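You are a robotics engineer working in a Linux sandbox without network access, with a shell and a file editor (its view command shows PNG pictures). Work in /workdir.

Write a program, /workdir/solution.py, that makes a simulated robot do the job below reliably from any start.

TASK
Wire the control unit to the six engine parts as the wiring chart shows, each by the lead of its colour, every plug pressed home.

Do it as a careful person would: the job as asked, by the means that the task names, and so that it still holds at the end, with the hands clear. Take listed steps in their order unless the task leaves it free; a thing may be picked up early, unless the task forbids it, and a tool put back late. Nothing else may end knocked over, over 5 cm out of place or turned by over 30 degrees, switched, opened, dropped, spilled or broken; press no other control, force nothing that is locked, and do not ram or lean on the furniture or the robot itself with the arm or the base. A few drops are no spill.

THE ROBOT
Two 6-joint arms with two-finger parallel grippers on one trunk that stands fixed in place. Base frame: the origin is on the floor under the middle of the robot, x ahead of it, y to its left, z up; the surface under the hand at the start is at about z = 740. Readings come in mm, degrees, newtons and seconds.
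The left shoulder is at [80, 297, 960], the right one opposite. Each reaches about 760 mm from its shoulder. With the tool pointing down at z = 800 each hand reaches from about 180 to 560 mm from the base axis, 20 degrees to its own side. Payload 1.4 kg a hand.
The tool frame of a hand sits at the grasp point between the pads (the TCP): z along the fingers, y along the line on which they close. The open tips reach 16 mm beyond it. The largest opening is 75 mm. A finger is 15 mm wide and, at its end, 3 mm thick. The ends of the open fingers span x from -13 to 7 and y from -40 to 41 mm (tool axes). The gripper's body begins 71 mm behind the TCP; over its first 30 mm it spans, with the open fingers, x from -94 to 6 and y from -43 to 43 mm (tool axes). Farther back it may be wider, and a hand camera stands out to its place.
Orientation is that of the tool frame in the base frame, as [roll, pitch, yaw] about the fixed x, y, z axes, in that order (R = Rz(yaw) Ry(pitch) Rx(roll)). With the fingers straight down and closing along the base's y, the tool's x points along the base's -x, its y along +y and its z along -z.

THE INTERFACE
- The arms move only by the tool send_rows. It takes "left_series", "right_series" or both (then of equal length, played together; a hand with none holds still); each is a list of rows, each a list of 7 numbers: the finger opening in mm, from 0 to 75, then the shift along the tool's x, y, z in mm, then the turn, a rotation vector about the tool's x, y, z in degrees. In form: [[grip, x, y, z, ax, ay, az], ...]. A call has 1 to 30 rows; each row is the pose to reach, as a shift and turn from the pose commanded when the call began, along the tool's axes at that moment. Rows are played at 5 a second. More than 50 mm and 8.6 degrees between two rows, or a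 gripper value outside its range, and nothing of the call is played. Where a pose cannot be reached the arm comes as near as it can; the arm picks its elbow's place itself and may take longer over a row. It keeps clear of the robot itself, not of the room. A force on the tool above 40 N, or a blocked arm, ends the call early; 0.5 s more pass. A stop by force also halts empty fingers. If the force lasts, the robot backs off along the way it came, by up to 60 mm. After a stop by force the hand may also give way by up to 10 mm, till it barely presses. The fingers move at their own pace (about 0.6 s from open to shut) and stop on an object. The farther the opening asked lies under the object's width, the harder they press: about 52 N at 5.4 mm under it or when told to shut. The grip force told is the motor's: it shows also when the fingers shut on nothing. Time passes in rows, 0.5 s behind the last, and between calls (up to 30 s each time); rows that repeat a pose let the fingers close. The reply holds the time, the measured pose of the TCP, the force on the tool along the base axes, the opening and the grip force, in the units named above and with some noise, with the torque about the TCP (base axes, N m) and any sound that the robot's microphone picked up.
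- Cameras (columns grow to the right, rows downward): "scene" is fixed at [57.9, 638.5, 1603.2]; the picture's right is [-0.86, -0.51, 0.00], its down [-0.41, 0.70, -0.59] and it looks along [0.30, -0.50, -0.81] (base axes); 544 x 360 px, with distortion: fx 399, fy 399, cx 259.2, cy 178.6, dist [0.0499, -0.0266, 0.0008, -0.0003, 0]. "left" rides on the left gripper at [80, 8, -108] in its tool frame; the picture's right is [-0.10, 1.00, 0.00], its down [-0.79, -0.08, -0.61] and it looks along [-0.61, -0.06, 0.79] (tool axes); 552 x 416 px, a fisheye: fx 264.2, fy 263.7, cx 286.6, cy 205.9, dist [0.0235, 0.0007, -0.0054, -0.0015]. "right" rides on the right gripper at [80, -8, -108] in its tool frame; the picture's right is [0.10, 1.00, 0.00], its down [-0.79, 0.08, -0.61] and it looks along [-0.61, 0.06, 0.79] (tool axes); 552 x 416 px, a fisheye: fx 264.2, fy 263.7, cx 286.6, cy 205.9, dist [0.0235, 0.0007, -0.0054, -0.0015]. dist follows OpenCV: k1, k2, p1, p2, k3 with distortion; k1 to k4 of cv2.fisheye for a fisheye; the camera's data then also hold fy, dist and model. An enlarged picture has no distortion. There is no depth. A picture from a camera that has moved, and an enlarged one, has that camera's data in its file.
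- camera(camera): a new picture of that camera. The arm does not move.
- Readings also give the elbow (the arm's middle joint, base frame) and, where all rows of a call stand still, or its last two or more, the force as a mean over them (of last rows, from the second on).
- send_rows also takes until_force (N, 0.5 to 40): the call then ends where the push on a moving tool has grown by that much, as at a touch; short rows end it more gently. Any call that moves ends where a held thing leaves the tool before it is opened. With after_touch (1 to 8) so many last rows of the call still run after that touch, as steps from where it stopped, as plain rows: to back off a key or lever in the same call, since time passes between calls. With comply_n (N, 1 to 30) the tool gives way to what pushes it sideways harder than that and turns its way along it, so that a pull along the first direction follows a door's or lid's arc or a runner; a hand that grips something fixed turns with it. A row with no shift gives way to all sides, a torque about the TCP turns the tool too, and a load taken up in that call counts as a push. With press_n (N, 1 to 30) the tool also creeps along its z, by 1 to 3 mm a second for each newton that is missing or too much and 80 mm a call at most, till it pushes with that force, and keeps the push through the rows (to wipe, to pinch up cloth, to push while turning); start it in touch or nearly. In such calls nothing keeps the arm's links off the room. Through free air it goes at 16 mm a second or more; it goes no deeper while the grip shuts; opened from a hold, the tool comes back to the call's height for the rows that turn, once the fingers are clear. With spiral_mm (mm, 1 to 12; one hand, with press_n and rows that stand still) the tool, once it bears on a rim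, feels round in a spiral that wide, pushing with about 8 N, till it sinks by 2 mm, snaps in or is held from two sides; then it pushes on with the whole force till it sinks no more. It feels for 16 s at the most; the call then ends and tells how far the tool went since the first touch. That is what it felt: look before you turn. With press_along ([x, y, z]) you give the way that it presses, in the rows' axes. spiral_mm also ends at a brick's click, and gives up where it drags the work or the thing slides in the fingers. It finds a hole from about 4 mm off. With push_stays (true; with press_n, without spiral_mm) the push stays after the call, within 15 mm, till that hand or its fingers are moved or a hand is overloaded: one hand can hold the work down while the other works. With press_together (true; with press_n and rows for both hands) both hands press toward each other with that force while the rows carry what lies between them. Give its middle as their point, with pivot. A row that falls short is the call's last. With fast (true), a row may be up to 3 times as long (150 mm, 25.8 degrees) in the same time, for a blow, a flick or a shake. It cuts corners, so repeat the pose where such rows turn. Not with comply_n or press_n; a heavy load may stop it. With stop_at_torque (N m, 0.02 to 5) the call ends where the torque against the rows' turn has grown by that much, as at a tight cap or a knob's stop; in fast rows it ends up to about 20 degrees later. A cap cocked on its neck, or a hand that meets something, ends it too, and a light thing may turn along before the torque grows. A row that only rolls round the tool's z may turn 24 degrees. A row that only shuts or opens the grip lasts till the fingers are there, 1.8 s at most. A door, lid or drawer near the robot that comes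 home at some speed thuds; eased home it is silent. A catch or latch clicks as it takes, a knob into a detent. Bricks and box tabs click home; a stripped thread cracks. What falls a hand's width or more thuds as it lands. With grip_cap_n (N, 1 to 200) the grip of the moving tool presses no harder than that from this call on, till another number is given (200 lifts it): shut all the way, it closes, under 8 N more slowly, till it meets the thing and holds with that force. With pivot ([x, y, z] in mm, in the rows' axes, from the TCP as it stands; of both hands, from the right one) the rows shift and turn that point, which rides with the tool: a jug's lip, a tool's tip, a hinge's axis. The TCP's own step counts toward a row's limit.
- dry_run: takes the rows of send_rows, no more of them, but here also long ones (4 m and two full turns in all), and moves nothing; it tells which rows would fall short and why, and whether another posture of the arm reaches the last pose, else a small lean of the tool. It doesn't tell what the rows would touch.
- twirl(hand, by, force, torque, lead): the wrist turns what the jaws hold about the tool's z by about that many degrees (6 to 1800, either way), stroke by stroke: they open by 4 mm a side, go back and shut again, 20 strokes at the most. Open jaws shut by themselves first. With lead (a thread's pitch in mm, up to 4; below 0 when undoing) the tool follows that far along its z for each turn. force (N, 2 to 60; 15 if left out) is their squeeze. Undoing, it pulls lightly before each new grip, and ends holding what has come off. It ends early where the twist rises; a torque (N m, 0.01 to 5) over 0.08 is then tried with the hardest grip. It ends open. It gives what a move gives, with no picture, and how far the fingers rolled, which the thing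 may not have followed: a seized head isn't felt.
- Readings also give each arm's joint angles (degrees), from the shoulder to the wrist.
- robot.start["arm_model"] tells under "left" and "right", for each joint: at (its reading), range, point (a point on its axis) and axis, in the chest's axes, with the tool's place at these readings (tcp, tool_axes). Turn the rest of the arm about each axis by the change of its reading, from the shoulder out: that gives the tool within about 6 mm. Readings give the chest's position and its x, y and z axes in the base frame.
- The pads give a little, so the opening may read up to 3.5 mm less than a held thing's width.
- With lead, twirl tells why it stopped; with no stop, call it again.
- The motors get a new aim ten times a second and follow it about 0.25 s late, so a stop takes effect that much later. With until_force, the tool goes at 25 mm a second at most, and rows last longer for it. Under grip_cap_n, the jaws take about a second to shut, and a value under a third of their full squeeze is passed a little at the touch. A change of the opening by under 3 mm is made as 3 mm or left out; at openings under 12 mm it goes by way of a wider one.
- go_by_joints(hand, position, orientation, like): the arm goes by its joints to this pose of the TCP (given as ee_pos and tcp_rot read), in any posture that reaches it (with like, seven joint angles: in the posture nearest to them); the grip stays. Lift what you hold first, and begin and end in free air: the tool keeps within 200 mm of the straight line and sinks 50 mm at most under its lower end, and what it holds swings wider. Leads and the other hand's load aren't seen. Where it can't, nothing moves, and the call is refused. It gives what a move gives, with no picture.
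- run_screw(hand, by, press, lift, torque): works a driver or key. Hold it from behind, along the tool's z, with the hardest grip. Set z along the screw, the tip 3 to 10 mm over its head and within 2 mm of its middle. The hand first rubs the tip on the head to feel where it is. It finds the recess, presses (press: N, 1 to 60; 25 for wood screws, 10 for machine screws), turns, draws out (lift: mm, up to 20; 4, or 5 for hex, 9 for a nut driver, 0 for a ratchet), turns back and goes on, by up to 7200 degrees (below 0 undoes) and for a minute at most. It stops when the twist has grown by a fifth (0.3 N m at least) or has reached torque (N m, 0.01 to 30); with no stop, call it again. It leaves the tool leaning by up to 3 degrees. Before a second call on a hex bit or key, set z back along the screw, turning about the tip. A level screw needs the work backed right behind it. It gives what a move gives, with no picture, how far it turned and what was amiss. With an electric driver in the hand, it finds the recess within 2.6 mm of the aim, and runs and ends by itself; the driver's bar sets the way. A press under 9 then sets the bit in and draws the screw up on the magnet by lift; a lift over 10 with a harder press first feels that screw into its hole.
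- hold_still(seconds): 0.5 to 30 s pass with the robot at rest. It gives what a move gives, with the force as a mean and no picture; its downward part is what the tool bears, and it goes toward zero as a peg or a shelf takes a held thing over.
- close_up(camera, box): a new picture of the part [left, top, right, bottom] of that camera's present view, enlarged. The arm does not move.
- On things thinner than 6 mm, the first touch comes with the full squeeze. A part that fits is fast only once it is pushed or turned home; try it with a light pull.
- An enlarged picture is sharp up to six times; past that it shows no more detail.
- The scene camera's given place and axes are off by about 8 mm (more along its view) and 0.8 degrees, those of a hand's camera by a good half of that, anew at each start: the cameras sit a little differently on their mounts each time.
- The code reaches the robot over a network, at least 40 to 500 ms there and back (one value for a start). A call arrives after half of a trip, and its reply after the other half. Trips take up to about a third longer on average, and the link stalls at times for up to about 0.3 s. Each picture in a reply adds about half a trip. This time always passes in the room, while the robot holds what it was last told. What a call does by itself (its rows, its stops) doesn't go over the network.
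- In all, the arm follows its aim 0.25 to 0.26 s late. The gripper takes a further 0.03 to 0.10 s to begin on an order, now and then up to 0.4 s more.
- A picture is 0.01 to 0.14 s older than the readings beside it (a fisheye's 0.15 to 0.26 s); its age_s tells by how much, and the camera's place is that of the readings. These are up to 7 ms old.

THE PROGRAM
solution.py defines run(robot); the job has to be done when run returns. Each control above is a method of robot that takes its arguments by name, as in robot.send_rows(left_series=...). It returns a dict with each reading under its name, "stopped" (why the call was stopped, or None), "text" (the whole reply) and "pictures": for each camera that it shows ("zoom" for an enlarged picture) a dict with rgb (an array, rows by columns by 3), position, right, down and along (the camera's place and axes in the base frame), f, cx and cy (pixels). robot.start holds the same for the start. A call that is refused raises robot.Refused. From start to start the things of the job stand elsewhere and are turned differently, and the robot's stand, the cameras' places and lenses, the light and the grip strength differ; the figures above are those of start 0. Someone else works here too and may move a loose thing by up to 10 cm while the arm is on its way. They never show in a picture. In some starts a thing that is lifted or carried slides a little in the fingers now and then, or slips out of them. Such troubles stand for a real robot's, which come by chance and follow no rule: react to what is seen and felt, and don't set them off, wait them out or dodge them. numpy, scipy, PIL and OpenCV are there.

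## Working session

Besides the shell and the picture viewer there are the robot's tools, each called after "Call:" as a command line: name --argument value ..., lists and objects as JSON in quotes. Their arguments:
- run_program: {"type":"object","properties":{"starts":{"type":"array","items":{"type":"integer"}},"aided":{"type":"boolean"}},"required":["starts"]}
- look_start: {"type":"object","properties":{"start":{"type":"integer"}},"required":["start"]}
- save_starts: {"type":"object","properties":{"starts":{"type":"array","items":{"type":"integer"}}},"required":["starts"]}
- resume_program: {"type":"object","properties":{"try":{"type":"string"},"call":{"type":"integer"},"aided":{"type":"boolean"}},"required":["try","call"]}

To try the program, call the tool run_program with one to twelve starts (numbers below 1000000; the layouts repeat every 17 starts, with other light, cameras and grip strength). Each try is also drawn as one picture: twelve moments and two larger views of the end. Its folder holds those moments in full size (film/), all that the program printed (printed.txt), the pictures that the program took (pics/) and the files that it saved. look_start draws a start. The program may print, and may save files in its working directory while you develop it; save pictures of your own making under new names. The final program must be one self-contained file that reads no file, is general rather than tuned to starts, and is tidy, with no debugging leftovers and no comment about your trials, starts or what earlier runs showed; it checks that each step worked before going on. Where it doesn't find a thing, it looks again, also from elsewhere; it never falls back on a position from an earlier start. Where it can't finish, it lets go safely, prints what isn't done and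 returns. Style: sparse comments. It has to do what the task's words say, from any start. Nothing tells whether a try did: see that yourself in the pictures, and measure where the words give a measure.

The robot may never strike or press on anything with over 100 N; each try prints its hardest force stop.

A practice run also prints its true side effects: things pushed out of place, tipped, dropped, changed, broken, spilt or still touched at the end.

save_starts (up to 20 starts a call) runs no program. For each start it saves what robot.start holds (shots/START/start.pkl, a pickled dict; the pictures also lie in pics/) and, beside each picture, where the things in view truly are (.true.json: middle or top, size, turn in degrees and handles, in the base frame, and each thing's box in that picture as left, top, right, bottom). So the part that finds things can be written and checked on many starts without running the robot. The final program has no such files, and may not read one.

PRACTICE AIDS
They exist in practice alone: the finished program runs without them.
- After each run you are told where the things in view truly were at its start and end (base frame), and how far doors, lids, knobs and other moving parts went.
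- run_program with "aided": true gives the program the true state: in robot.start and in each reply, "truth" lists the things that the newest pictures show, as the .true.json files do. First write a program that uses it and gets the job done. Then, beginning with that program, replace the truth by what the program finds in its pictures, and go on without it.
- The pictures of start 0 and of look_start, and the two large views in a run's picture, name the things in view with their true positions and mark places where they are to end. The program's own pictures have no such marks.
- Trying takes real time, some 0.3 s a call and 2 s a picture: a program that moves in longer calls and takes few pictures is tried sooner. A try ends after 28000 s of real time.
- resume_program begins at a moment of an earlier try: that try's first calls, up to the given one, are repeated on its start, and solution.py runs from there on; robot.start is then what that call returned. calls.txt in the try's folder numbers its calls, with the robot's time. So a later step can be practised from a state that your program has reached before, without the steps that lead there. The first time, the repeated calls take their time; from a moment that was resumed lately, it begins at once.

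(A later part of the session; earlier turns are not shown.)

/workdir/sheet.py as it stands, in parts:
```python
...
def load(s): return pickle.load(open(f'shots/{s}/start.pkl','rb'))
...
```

View /workdir/v/scene0.png

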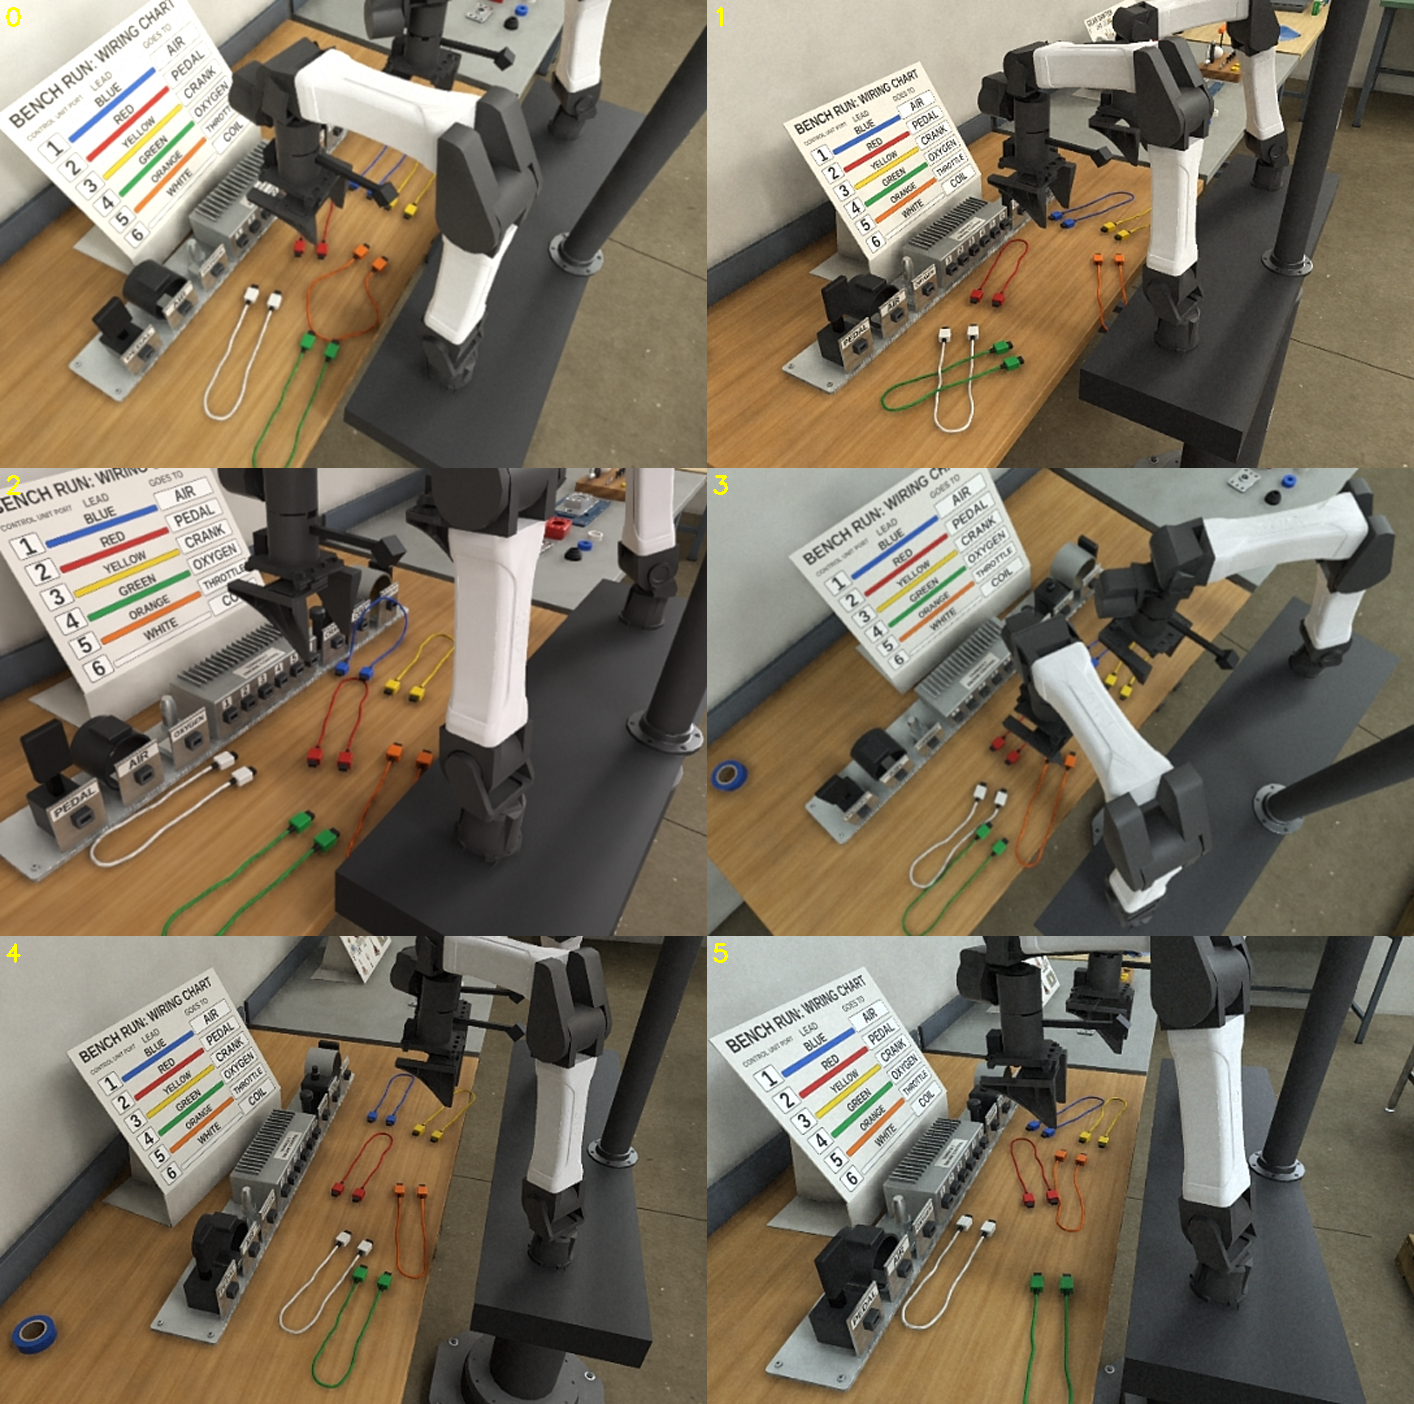

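View /workdir/v/left0.png

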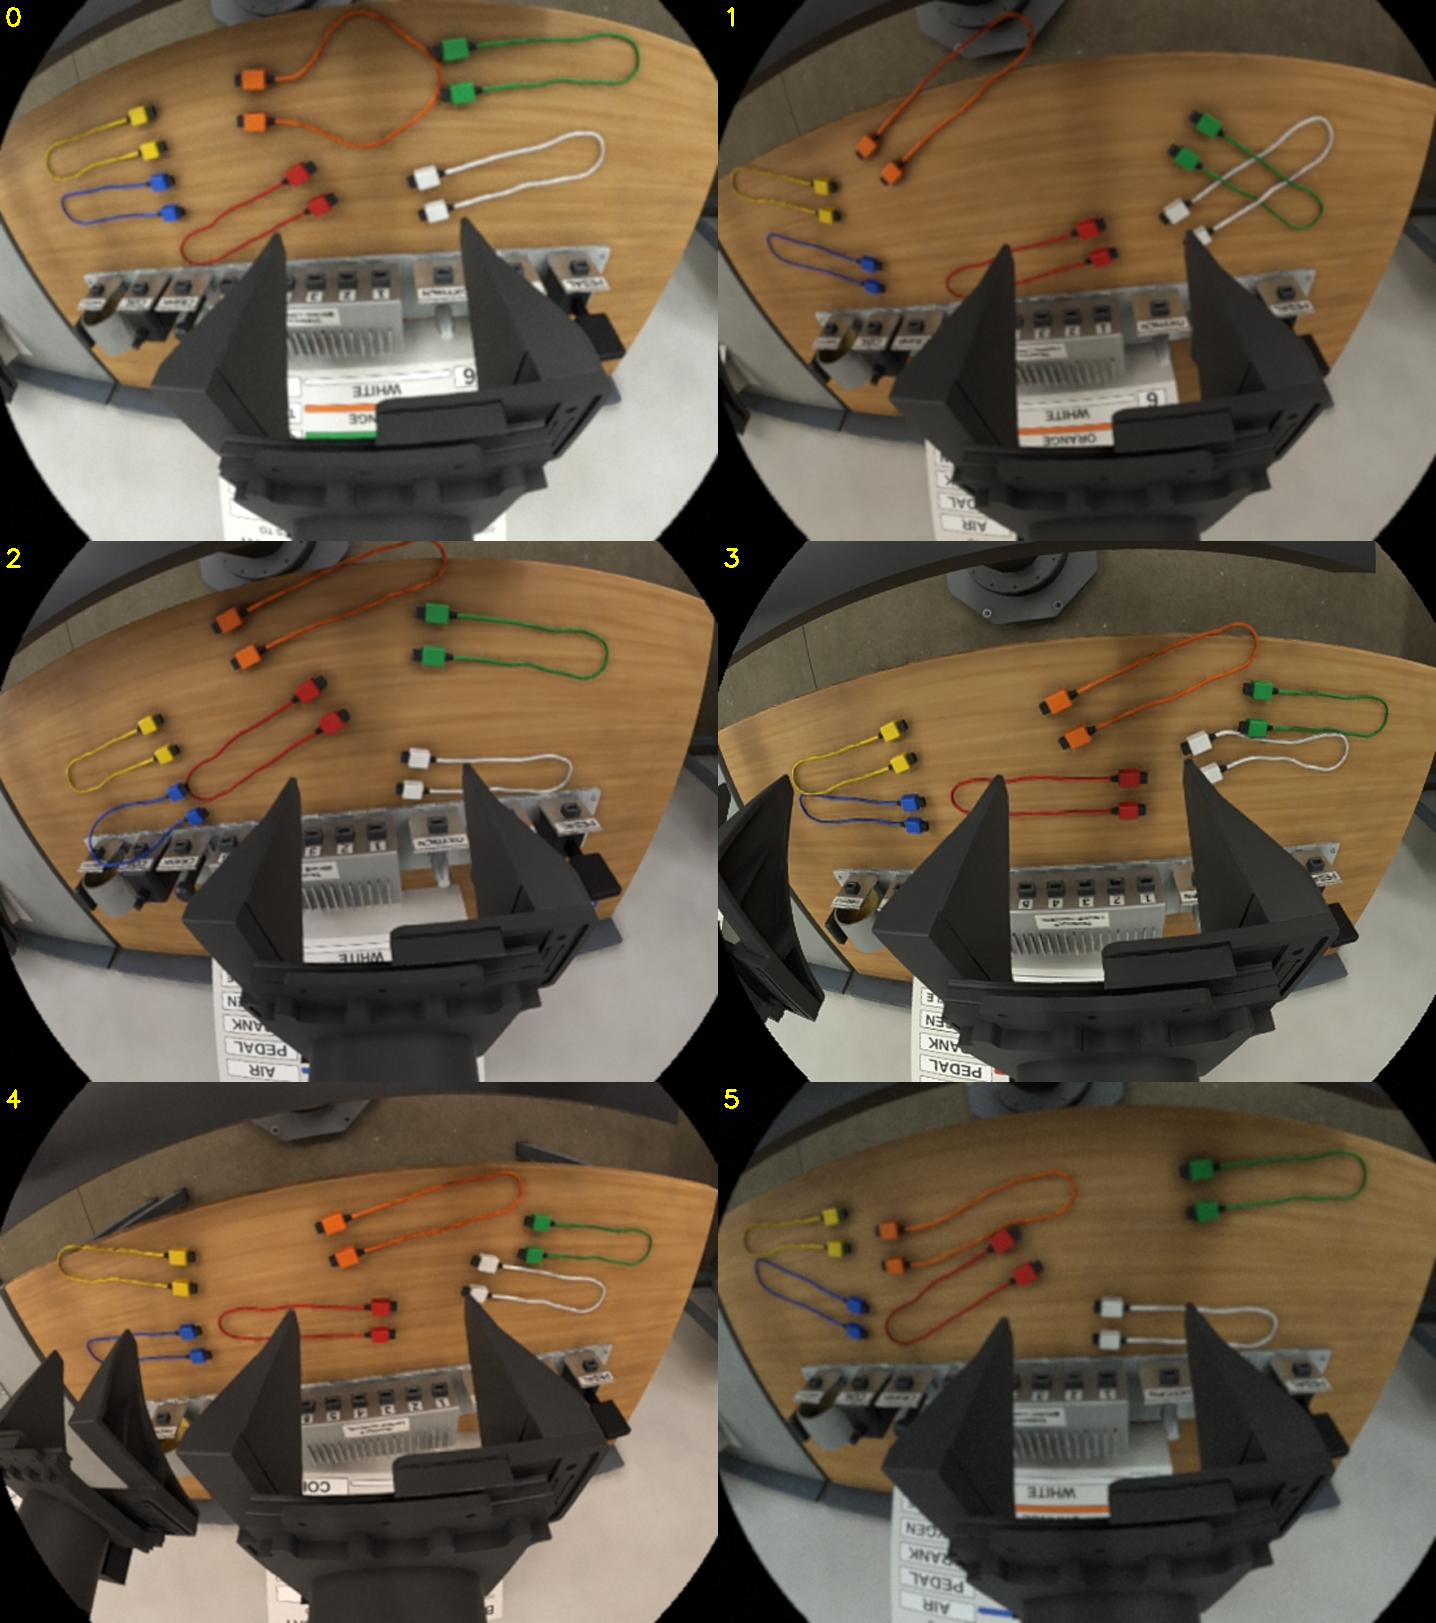

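View /workdir/v/scene1.png

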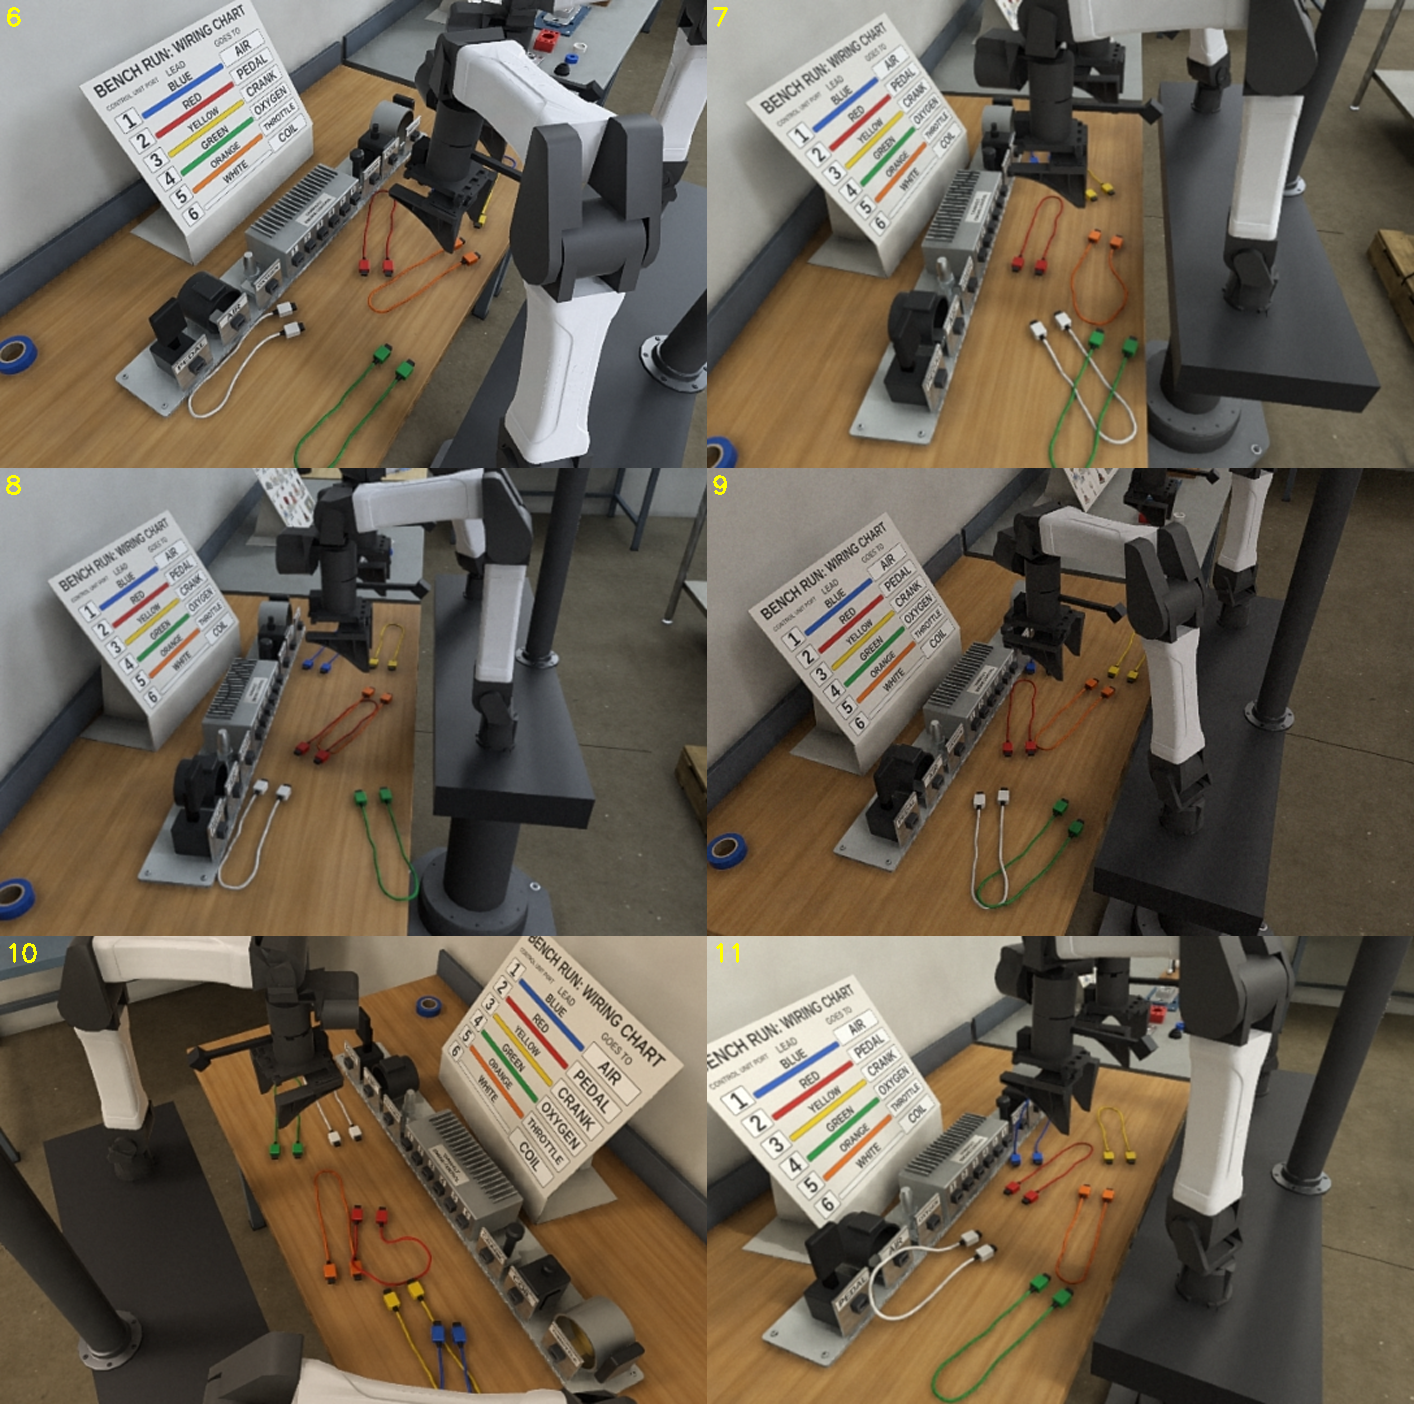

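View /workdir/v/scene2.png

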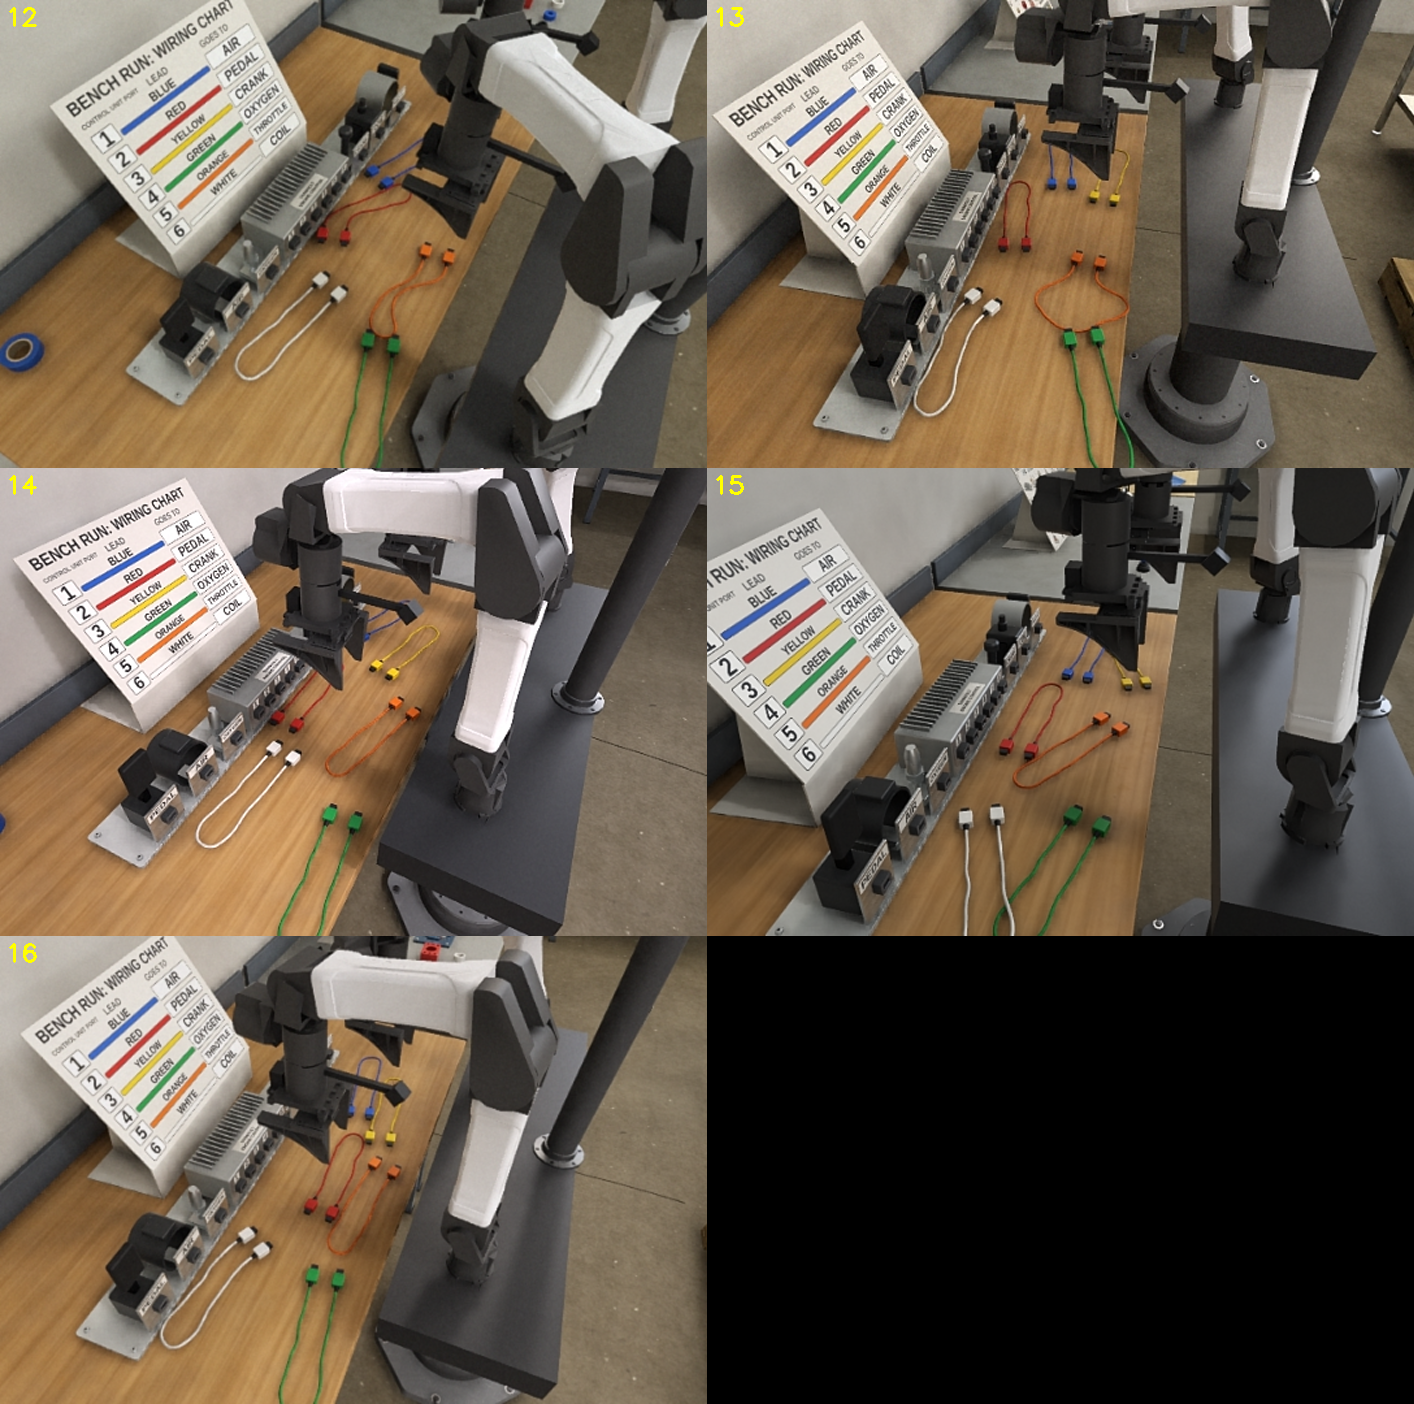

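```bash
cd /workdir; python3 - <<'E'
import json
for s in range(17):
    seen={}
    for c in ['scene','left','right']:
        for t in json.load(open(f'shots/{s}/pics/000_{c}.true.json'))['things']:
            seen[(t['name'],tuple(t['centre']))]=t
    print('start',s)
    out=[]
    for k,t in sorted(seen.items()):
        if 'lead' in k[0]: continue
        if 'plug' in k[0]: out.append(f"{k[0][:3]}{[int(v) for v in t['centre']]}y{t.get('yaw'):.0f}" + ('' if t.get('tilt')==90 else f"t{t.get('tilt')}"))
        else: out.append(str({a:b for a,b in t.items() if a!='box'}))
    print('  ',' '.join(out))
E
```

```text
start 0
   blu[356, -31, 747]y-3 blu[402, -33, 747]y-3 gre[246, 329, 747]y-171 gre[291, 336, 747]y-171 ora[258, 128, 747]y170 ora[304, 120, 747]y170 red[372, 155, 747]y23 red[414, 173, 747]y23 yel[265, -25, 747]y0 yel[311, -25, 747]y0
start 1
   blu[454, -94, 747]y-23 blu[497, -112, 747]y-23 gre[323, 376, 747]y147t89 gre[360, 352, 748]y146t87 ora[287, -10, 747]y-152 ora[327, 11, 747]y-152 red[442, 234, 747]y15 red[486, 246, 747]y15 yel[320, -108, 747]y-22 yel[363, -125, 747]y-22
start 2
   blu[431, -33, 747]y13t92 blu[475, -21, 747]y14 gre[255, 327, 747]y173 gre[301, 321, 747]y173 ora[230, 114, 747]y-165 ora[274, 126, 747]y-165 red[325, 183, 747]y25 red[367, 203, 747]y25 yel[326, -32, 747]y9 yel[372, -25, 747]y9
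start 3
   blu[422, -68, 747]y-3 blu[459, -76, 747]y-9 gre[305, 379, 747]y178 gre[351, 377, 747]y178 ora[310, 150, 747]y-158 ora[353, 167, 747]y-158 red[411, 222, 747]y-2 red[457, 221, 747]y-2 yel[319, -60, 747]y11 yel[363, -60, 747]y12
start 4
   blu[412, -164, 747]y-4 blu[458, -167, 747]y-4 gre[317, 332, 747]y174 gre[362, 327, 747]y174 ora[295, 76, 747]y-169 ora[340, 85, 747]y-169 red[418, 117, 747]y-7 red[464, 112, 747]y-7 yel[297, -127, 747]y-18 yel[341, -141, 747]y-18
start 5
   blu[392, -201, 747]y-27 blu[433, -222, 747]y-27 gre[262, 245, 747]y-169 gre[307, 253, 747]y-169 ora[299, -107, 747]y174 ora[345, -112, 747]y174 red[332, 32, 747]y26 red[373, 52, 747]y26 yel[264, -191, 747]y-4 yel[307, -200, 747]y-14
start 6
   blu[431, -268, 747]y-28 blu[469, -292, 747]y-24 gre[282, 160, 747]y173 gre[327, 155, 747]y173 ora[291, -125, 747]y154 ora[333, -145, 747]y154 red[414, -18, 747]y32 red[453, 6, 747]y32 yel[318, -234, 747]y8 yel[367, -233, 747]y14
start 7
   blu[417, -205, 747]y17 blu[461, -192, 747]y17 gre[221, 334, 747]y163t89 gre[276, 326, 747]y164t89 ora[251, 83, 747]y163 ora[295, 70, 747]y163 red[392, 167, 747]y-4 red[438, 164, 747]y-4 yel[277, -98, 747]y36 yel[314, -71, 747]y36
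start 8
   blu[414, -89, 747]y-14 blu[459, -100, 747]y-14 gre[244, 344, 747]y-164 gre[288, 357, 747]y-164 ora[262, 27, 747]y160 ora[304, 6, 747]y156 red[374, 246, 747]y-25t88 red[416, 225, 747]y-27 yel[256, -121, 747]y-5 yel[302, -124, 747]y-5
start 9
   blu[436, -134, 747]y16 blu[481, -122, 747]y16 gre[235, 292, 747]y169 gre[277, 256, 747]y169 ora[287, -95, 747]y160 ora[330, -111, 747]y160 red[386, 126, 747]y24 red[428, 145, 747]y24 yel[248, -171, 747]y-3 yel[294, -174, 747]y-3
start 10
   blu[414, -159, 751]y-26t91 blu[444, -173, 747]y-22t89 gre[319, 322, 747]y157 gre[361, 304, 747]y157 ora[304, 20, 747]y163 ora[348, 7, 747]y163 red[399, 106, 747]y-30 red[439, 83, 747]y-30 yel[375, -74, 747]y-4 yel[422, -75, 747]y-1t91
start 11
   blu[438, -32, 747]y29 blu[478, -10, 747]y29 gre[252, 300, 747]y162 gre[296, 286, 747]y162 ora[263, 32, 747]y-173 ora[308, 38, 747]y-173 red[397, 93, 747]y-14 red[442, 81, 747]y-14 yel[259, -113, 747]y24 yel[301, -94, 747]y24
start 12
   blu[480, -124, 747]y-20 blu[523, -139, 747]y-20 gre[297, 216, 747]y-162 gre[341, 230, 747]y-162 ora[286, -5, 747]y-170 ora[331, 3, 747]y-170 red[486, 52, 747]y21 red[529, 68, 747]y21 yel[303, -211, 747]y21 yel[346, -194, 747]y21
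start 13
   blu[403, -36, 747]y11 blu[448, -27, 747]y11 gre[290, 397, 747]y-161 gre[334, 412, 747]y-161 ora[306, 222, 747]y173 ora[352, 216, 747]y173 red[459, 193, 747]y12 red[504, 203, 747]y12 yel[299, 8, 747]y-4 yel[345, 5, 747]y-4
start 14
   blu[438, -136, 747]y-20 blu[481, -152, 747]y-20 gre[231, 358, 747]y-173 gre[277, 364, 747]y-173 ora[234, 66, 747]y163 ora[278, 53, 747]y163 red[436, 203, 747]y-1 red[482, 203, 747]y-1 yel[320, -37, 747]y-12 yel[365, -46, 747]y-12
start 15
   blu[407, -153, 747]y0 blu[452, -156, 747]y-6 gre[310, 259, 747]y165 gre[354, 247, 747]y164 ora[317, 14, 747]y148 ora[357, -11, 747]y148 red[456, 113, 747]y-2 red[501, 112, 747]y-1 yel[290, -162, 747]y22 yel[326, -146, 747]y19
start 16
   blu[346, -94, 747]y11 blu[392, -86, 747]y11 gre[258, 341, 747]y-170 gre[303, 349, 747]y-170 ora[240, 64, 747]y168 ora[285, 54, 747]y168 red[321, 208, 747]y-3 red[367, 206, 747]y-3 yel[276, -30, 747]y12 yel[321, -20, 747]y12
```

```bash
cd /workdir; cat > kin.py <<'E'
import numpy as np, pickle
from scipy.spatial.transform import Rotation as Rot
for s in [0,1,9]:
    d=pickle.load(open(f'shots/{s}/start.pkl','rb'))
    print(d['arm_model']['left']); print(d['arm_model']['right'])
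E
python3 kin.py | head -3
cat > solution.py <<'E'
import numpy as np, time, pickle
from scipy.spatial.transform import Rotation as Rot

def pose(r,h):
    return np.array(r[h+'_ee_pos']), Rot.from_euler('xyz',r[h+'_tcp_rot'],degrees=True).as_matrix()
def ori(yaw,tilt):
    return Rot.from_euler('z',yaw,degrees=True).as_matrix()@Rot.from_euler('y',-tilt,degrees=True).as_matrix()@np.diag([-1.,1,-1])
def run(robot):
    st={'r':robot.start}; log=[]
    def move(h,p,R,g):
        p0,R0=pose(st['r'],h)
        d=R0.T@(np.array(p)-p0); rv=Rot.from_matrix(R0.T@R).as_rotvec(degrees=True)
        n=int(max(np.linalg.norm(d)/30,np.linalg.norm(rv)/7,1))+1
        rows=[[g,*(d*k/n),*(rv*k/n)] for k in range(1,n+1)]
        t=time.time()
        st['r']=r=robot.send_rows(**{h+'_series':rows})
        print('move',n,'real',time.time()-t, list(r['pictures'])); print(r['text'])
        log.append(r)
    def snap(c,box=None):
        t=time.time()
        r=robot.camera(camera=c) if box is None else robot.close_up(camera=c,box=box)
        print('snap',time.time()-t,{k:{a:(b if a!='rgb' else b.shape) for a,b in p.items()} for k,p in r['pictures'].items()}); print(r['text'])
        log.append(r)
    print([a for a in dir(robot) if not a.startswith('_')])
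    snap('scene',[50,130,260,320])
    move('right',[265,-250,999],ori(0,0),75)
    move('left',[400,250,880],ori(0,20),75)
    snap('left'); snap('left',[200,60,400,210])
    move('left',[440,180,810],ori(0,30),75)
    snap('left'); snap('left',[200,60,400,210]); snap('left',[240,100,332,170])
    move('left',[440,360,810],ori(0,30),75)
    snap('left'); snap('left',[200,60,400,210])
    snap('scene'); snap('scene',[50,130,260,320])
    pickle.dump(log,open('log.pkl','wb'))
E
```

```text
{'at': [9.79, 4.71, 0.0, 95.45, 79.71, 89.51, 9.74], 'range': [[-148.0, 173.0], [-88.0, 118.0], [0.0, 0.0], [2.0, 175.0], [-88.0, 88.0], [2.0, 178.0], [-118.0, 118.0]], 'point': [[60.0, 300.0, -40.9], [79.7, 296.6, 0.0], [79.7, 296.6, 0.0], [101.1, 292.9, 263.1], [349.2, 250.1, 278.9], [388.2, 243.3, 205.0], [349.3, 249.7, 169.6]], 'axis': [[0.0, 0.0, -1.0], [0.1701, 0.9854, 0.0], [0.0, 0.0, 0.0], [0.1701, 0.9854, 0.0], [0.1701, 0.9854, 0.0], [0.9854, -0.1701, 0.0022], [-0.0007, 0.0088, 1.0]], 'slides': [False, False, False, False, False, False, False], 'tcp': [305.4, 248.6, 38.6], 'tool_axes': [[-1.0, 0.001, -0.0007], [0.001, 1.0, -0.0088], [0.0007, -0.0088, -1.0]]}
{'at': [43.68, 16.32, 0.0, 81.48, 81.93, 89.44, 43.5], 'range': [[-148.0, 173.0], [-88.0, 118.0], [0.0, 0.0], [2.0, 175.0], [-88.0, 88.0], [2.0, 178.0], [-118.0, 118.0]], 'point': [[60.0, -300.0, -40.9], [74.4, -286.2, 0.0], [74.4, -286.2, 0.0], [128.1, -234.9, 253.4], [309.6, -61.7, 279.6], [338.4, -34.2, 205.8], [309.7, -61.1, 170.3]], 'axis': [[0.0, 0.0, 1.0], [-0.6906, 0.7233, 0.0], [0.0, 0.0, 0.0], [-0.6906, 0.7233, 0.0], [-0.6906, 0.7233, 0.0], [-0.7233, -0.6906, -0.0048], [-0.0032, 0.0103, -0.9999]], 'slides': [False, False, False, False, False, False, False], 'tcp': [265.3, -59.9, 39.4], 'tool_axes': [[-1.0, -0.0031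, 0.0032], [-0.0031, 0.9999, 0.0103], [-0.0032, 0.0103, -0.9999]]}
{'at': [10.04, 5.04, 0.0, 95.06, 79.66, 90.02, 10.01], 'range': [[-148.0, 173.0], [-88.0, 118.0], [0.0, 0.0], [2.0, 175.0], [-88.0, 88.0], [2.0, 178.0], [-118.0, 118.0]], 'point': [[60.0, 300.0, -40.9], [79.7, 296.5, 0.0], [79.7, 296.5, 0.0], [102.5, 292.4, 263.0], [350.4, 248.6, 279.1], [389.6, 241.6, 205.2], [350.9, 248.5, 169.8]], 'axis': [[0.0, 0.0, -1.0], [0.1743, 0.9847, 0.0], [0.0, 0.0, 0.0], [0.1743, 0.9847, 0.0], [0.1743, 0.9847, 0.0], [0.9847, -0.1743, 0.0041], [-0.0041, 0.0003, 1.0]], 'slides': [False, False, False, False, False, False, False], 'tcp': [307.4, 248.5, 38.6], 'tool_axes': [[-1.0, 0.0005, -0.0041], [0.0005, 1.0, -0.0003], [0.0041, -0.0003, -1.0]]}
```

Call:
run_program --starts '[0]' --aided true

```text
start 0: the program ran to its end; ended at 12 s after 14 calls; force stops 0; side effects: none; picture: runs/003_start0/film.png
truly, at the start (base frame, mm): blue lead middle [372.0, -159.0, 743.0]; blue plug middle [356.0, -31.0, 747.0], turned -3.0 degrees; blue plug middle [402.0, -33.0, 747.0], turned -3.0 degrees; red lead middle [444.0, 46.0, 743.0]; red plug middle [372.0, 155.0, 747.0], turned 23.0 degrees; red plug middle [414.0, 173.0, 747.0], turned 23.0 degrees; yellow lead middle [289.0, -153.0, 743.0]; yellow plug middle [265.0, -25.0, 747.0], turned 0.0 degrees; yellow plug middle [311.0, -25.0, 747.0], turned 0.0 degrees; green lead middle [248.0, 459.0, 743.0]; green plug middle [246.0, 329.0, 747.0], turned -171.0 degrees; green plug middle [291.0, 336.0, 747.0], turned -171.0 degrees; orange lead middle [279.0, 235.0, 743.0]; orange plug middle [258.0, 128.0, 747.0], turned 170.0 degrees; orange plug middle [304.0, 120.0, 747.0], turned 170.0 degrees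; white lead middle [377.0, 429.0, 743.0]
truly, at the end (base frame, mm): blue lead middle [372.0, -159.0, 743.0]; blue plug middle [356.0, -31.0, 747.0], turned -3.0 degrees; blue plug middle [402.0, -33.0, 747.0], turned -3.0 degrees; red lead middle [444.0, 46.0, 743.0]; red plug middle [372.0, 155.0, 747.0], turned 23.0 degrees; red plug middle [414.0, 173.0, 747.0], turned 23.0 degrees; yellow lead middle [289.0, -153.0, 743.0]; yellow plug middle [265.0, -25.0, 747.0], turned 0.0 degrees; yellow plug middle [311.0, -25.0, 747.0], turned 0.0 degrees; green lead middle [248.0, 459.0, 743.0]; green plug middle [246.0, 329.0, 747.0], turned -171.0 degrees; green plug middle [291.0, 336.0, 747.0], turned -171.0 degrees; orange lead middle [279.0, 235.0, 743.0]; orange plug middle [258.0, 128.0, 747.0], turned 170.0 degrees; orange plug middle [304.0, 120.0, 747.0], turned 170.0 degrees; white lead middle [377.0, 429.0, 743.0]
m': {'position': array([316.7, 192.6, 864.5]), 'right': array([0.0878, 0.995 , 0.048 ]), 'down': array([ 0.3775, -0.0779,  0.9228]), 'along': array([ 0.9218, -0.0628, -0.3824]), 'f': 1492.0, 'cx': 279.4, 'cy': 696.6, 'age_s': 0.219, 'rgb': (552, 552, 3)}}
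5.65 times; it has an f, cx and cy of its own
move 6 real 0.6554248332977295 []
time_s: 10.4
left_ee_pos: [435.9, 360.1, 803.6]
left_tcp_rot: [179.5, 29.2, -179.9]
left_force: [-0.1, -0.2, -0.9]
left_ft_torque: [0.02, -0.04, 0.03]
left_width: 75.0
left_gripper_force: 0.0
left_joint angles: [-10.0, 21.5, 0.0, 124.8, 4.8, 85.7, -8.6]
left_elbow: [175.0, 320.1, 1206.1]
right_ee_pos: [264.4, -249.5, 999.6]
right_tcp_rot: [-179.9, -0.3, 179.9]
right_force: [2.5, 1.8, 1.0]
right_ft_torque: [-0.02, 0.02, -0.07]
right_width: 75.0
right_gripper_force: 0.1
right_joint angles: [11.5, -3.7, 0.0, 103.8, 80.2, 90.0, 11.6]
right_elbow: [63.1, -298.9, 1223.1]
left joints allow a turn about the tool's z of: [110.0, -130.0]
chest position: [-0.1, -0.1, 959.7]
chest axes: [[1.0, 0.0, 0.0], [0.0, 1.0, 0.0], [0.0, 0.0, 1.0]]
snap 1.0972950458526611 {'left': {'position': array([313.4, 368.3, 859.6]), 'right': array([0.0776, 0.9954, 0.0557]), 'down': array([ 0.3888, -0.0817,  0.9177]), 'along': array([ 0.9181, -0.0496, -0.3934]), 'f': 264.2, 'cx': 286.6, 'cy': 205.9, 'fy': 263.7, 'dist': array([ 0.0235,  0.0007, -0.0054, -0.0015]), 'model': 'fisheye', 'age_s': 0.219, 'rgb': (416, 552, 3)}}
taken
snap 0.91438889503479 {'zoom': {'position': array([313.4, 368.3, 859.7]), 'right': array([0.0776, 0.9954, 0.0558]), 'down': array([ 0.3887, -0.0817,  0.9178]), 'along': array([ 0.9181, -0.0496, -0.3933]), 'f': 623.2, 'cx': 234.9, 'cy': 475.0, 'age_s': 0.202, 'rgb': (552, 552, 3)}}
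2.36 times; it has an f, cx and cy of its own
snap 0.6078221797943115 {'scene': {'position': array([  57.9,  638.5, 1603.2]), 'right': array([-0.8592, -0.5116,  0.    ]), 'down': array([-0.4144,  0.696 , -0.5864]), 'along': array([ 0.3   , -0.5038, -0.81  ]), 'f': 399.0, 'cx': 259.2, 'cy': 178.6, 'fy': 399.0, 'dist': array([ 0.0499, -0.0266,  0.0008, -0.0003,  0.    ]), 'model': 'radial', 'age_s': 0.088, 'rgb': (360, 544, 3)}}
taken
snap 0.529228687286377 {'zoom': {'position': array([  57.9,  638.5, 1603.2]), 'right': array([-0.8592, -0.5116,  0.    ]), 'down': array([-0.4144,  0.696 , -0.5864]), 'along': array([ 0.3   , -0.5038, -0.81  ]), 'f': 756.8, 'cx': 467.1, 'cy': 92.0, 'age_s': 0.05, 'rgb': (358, 544, 3)}}
1.90 times; it has an f, cx and cy of its own
```

```bash
cd /workdir; ls -R runs/003_start0; cat runs/003_start0/calls.txt; cut -c1-400 runs/003_start0/printed.txt | head -70
```

```text
runs/003_start0:
calls.txt
film
film.png
log.pkl
pics
printed.txt
solution.py

runs/003_start0/film:
00_0s.png
01_0s.png
02_5s.png
03_5s.png
04_5s.png
05_10s.png
06_10s.png
07_12s.png
08_12s.png
09_12s.png
10_12s.png
11_12s.png

runs/003_start0/pics:
000_left.json
000_left.png
000_right.json
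000_right.png
000_scene.json
000_scene.png
001_zoom.json
001_zoom.png
004_left.json
004_left.png
005_zoom.json
005_zoom.png
008_left.json
008_left.png
009_zoom.json
009_zoom.png
010_zoom.json
010_zoom.png
013_left.json
013_left.png
014_zoom.json
014_zoom.png
015_scene.json
015_scene.png
016_zoom.json
016_zoom.png
1 0.2 s close_up
2 2.5 s send_rows
3 4.5 s send_rows
4 4.8 s camera
5 5.3 s close_up
6 7.1 s send_rows
7 7.4 s camera
8 7.8 s close_up
9 8.3 s close_up
10 10.4 s send_rows
11 10.7 s camera
12 11.2 s close_up
13 11.6 s camera
14 12.0 s close_up
['Refused', 'start']
snap 0.7910022735595703 {'zoom': {'position': array([  57.9,  638.5, 1603.2]), 'right': array([-0.8592, -0.5116,  0.    ]), 'down': array([-0.4144,  0.696 , -0.5864]), 'along': array([ 0.3   , -0.5038, -0.81  ]), 'f': 756.8, 'cx': 467.1, 'cy': 92.0, 'age_s': 0.091, 'rgb': (358, 544, 3)}}
1.90 times; it has an f, cx and cy of its own
move 7 real 0.609044075012207 []
time_s: 2.5
left_ee_pos: [305.7, 248.6, 998.6]
left_tcp_rot: [-179.5, 0.0, -180.0]
left_force: [0.0, -0.4, 0.4]
left_ft_torque: [-0.02, -0.01, 0.01]
left_width: 75.0
left_gripper_force: 0.1
left_joint angles: [9.8, 4.7, 0.0, 95.5, 79.7, 89.5, 9.7]
left_elbow: [101.1, 293.0, 1223.0]
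right_ee_pos: [264.8, -249.3, 999.7]
right_tcp_rot: [-179.9, -0.2, 180.0]
right_force: [3.1, 1.1, 2.1]
right_ft_torque: [0.0, -0.01, -0.06]
right_width: 75.0
right_gripper_force: 0.0
right_joint angles: [11.6, -3.7, 0.0, 103.7, 80.2, 90.1, 11.6]
right_elbow: [63.1, -298.9, 1223.1]
right joints allow a turn about the tool's z of: [110.0, -140.0]
chest position: [-0.1, -0.1, 959.7]
chest axes: [[1.0, 0.0, 0.0], [0.0, 1.0, 0.0], [0.0, 0.0, 1.0]]
move 6 real 0.5365951061248779 []
time_s: 4.5
left_ee_pos: [399.8, 246.2, 883.6]
left_tcp_rot: [-179.7, 20.5, 180.0]
left_force: [1.1, 0.9, 1.4]
left_ft_torque: [-0.06, 0.09, -0.01]
left_width: 75.0
left_gripper_force: 0.1
left_joint angles: [9.3, 10.5, 0.0, 115.5, 33.7, 93.0, 8.7]
left_elbow: [127.1, 288.9, 1220.0]
right_ee_pos: [264.6, -249.3, 999.7]
right_tcp_rot: [-179.9, -0.2, 180.0]
right_force: [1.9, 0.8, -0.2]
right_ft_torque: [-0.05, 0.02, -0.02]
right_width: 75.0
right_gripper_force: 0.0
right_joint angles: [11.6, -3.7, 0.0, 103.7, 80.2, 90.0, 11.6]
right_elbow: [63.1, -298.9, 1223.1]
left joints allow a turn about the tool's z of: [130.0, -110.0]
chest position: [-0.1, -0.1, 959.7]
chest axes: [[1.0, 0.0, 0.0], [0.0, 1.0, 0.0], [0.0, 0.0, 1.0]]
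snap 1.0595076084136963 {'left': {'position': array([287.1, 255.7, 957.7]), 'right': array([0.0921, 0.9953, 0.0286]), 'down': array([ 0.5218, -0.0727,  0.8499]), 'along': array([ 0.848 , -0.0634, -0.5261]), 'f': 264.2, 'cx': 286.6, 'cy': 205.9, 'fy': 263.7, 'dist': array([ 0.0235,  0.0007, -0.0054, -0.0015]), 'model': 'fisheye', 'age_s': 0.221, 'rgb': (416, 552, 3)}}
taken
snap 0.9236600399017334 {'zoom': {'position': array([287.1, 255.7, 957.6]), 'right': array([0.0922, 0.9953, 0.0286]), 'down': array([ 0.5219, -0.0727,  0.8499]), 'along': array([ 0.848 , -0.0634, -0.5262]), 'f': 623.2, 'cx': 234.9, 'cy': 475.0, 'age_s': 0.204, 'rgb': (552, 552, 3)}}
2.36 times; it has an f, cx and cy of its own
move 4 real 0.5315802097320557 []
time_s: 7.1
left_ee_pos: [440.0, 183.3, 811.1]
left_tcp_rot: [-179.9, 29.9, 179.8]
left_force: [0.2, 1.4, 0.7]
left_ft_torque: [-0.03, 0.0, -0.04]
left_width: 75.0
left_gripper_force: 0.0
left_joint angles: [19.1, 23.4, 0.0, 119.9, 8.2, 99.2, 16.5]
left_elbow: [177.9, 258.9, 1202.0]
right_ee_pos: [264.5, -249.4, 999.6]
right_tcp_rot: [-179.9, -0.3, 179.9]
right_force: [1.8, 0.9, 1.2]
right_ft_torque: [-0.02, 0.02, 0.0]
right_width: 75.0
right_gripper_force: 0.0
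right_joint angles: [11.5, -3.7, 0.0, 103.7, 80.2, 90.0, 11.6]
right_elbow: [63.1, -298.9, 1223.1]
left joints allow a turn about the tool's z of: [140.0, -100.0]
chest position: [-0.1, -0.1, 959.7]
chest axes: [[1.0, 0.0, 0.0], [0.0, 1.0, 0.0], [0.0, 0.0, 1.0]]
```

View /workdir/runs/003_start0/film.png

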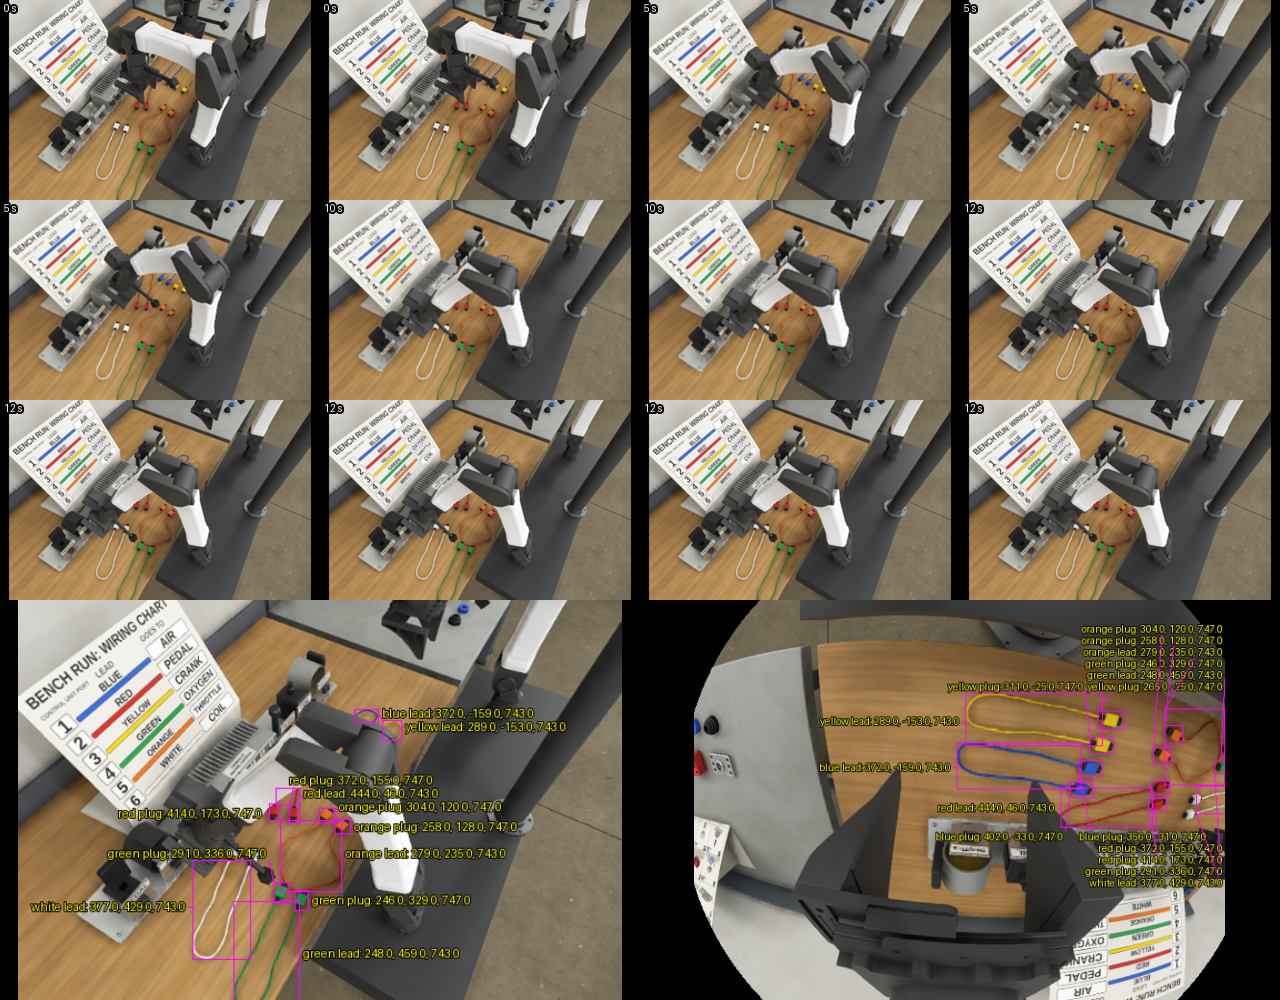

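```bash
cd /workdir; cat > mont.py <<'E'
import cv2,numpy as np,sys
def mont(files,out,cols=3,rot=True,scale=1.0,cell=None):
    ims=[]
    for f in files:
        im=cv2.imread(f) if isinstance(f,str) else f
        if rot and not (isinstance(f,str) and 'scene' in f): im=im[::-1,::-1].copy()
        if scale!=1: im=cv2.resize(im,None,fx=scale,fy=scale,interpolation=cv2.INTER_AREA if scale<1 else cv2.INTER_CUBIC)
        if isinstance(f,str): cv2.putText(im,f.split('/')[-1][:-4],(3,14),0,0.5,(0,255,255),1)
        ims.append(im)
    H=max(i.shape[0] for i in ims); W=max(i.shape[1] for i in ims)
    rows=(len(ims)+cols-1)//cols
    o=np.zeros((H*rows,W*cols,3),np.uint8)
    for k,i in enumerate(ims): o[k//cols*H:k//cols*H+i.shape[0],k%cols*W:k%cols*W+i.shape[1]]=i
    cv2.imwrite(out,o)
if __name__=='__main__':
    import glob
    d=sys.argv[1]; cols=int(sys.argv[2]); sc=float(sys.argv[3])
    fs=[f for n in sys.argv[4:] for f in sorted(glob.glob(f'{d}/pics/{int(n):03d}_*.png'))]
    mont(fs,'v/m.png',cols,scale=sc)
E
python3 mont.py runs/003_start0 3 1 4 5 8 9 10 13 14
```

```text
(no output)
```

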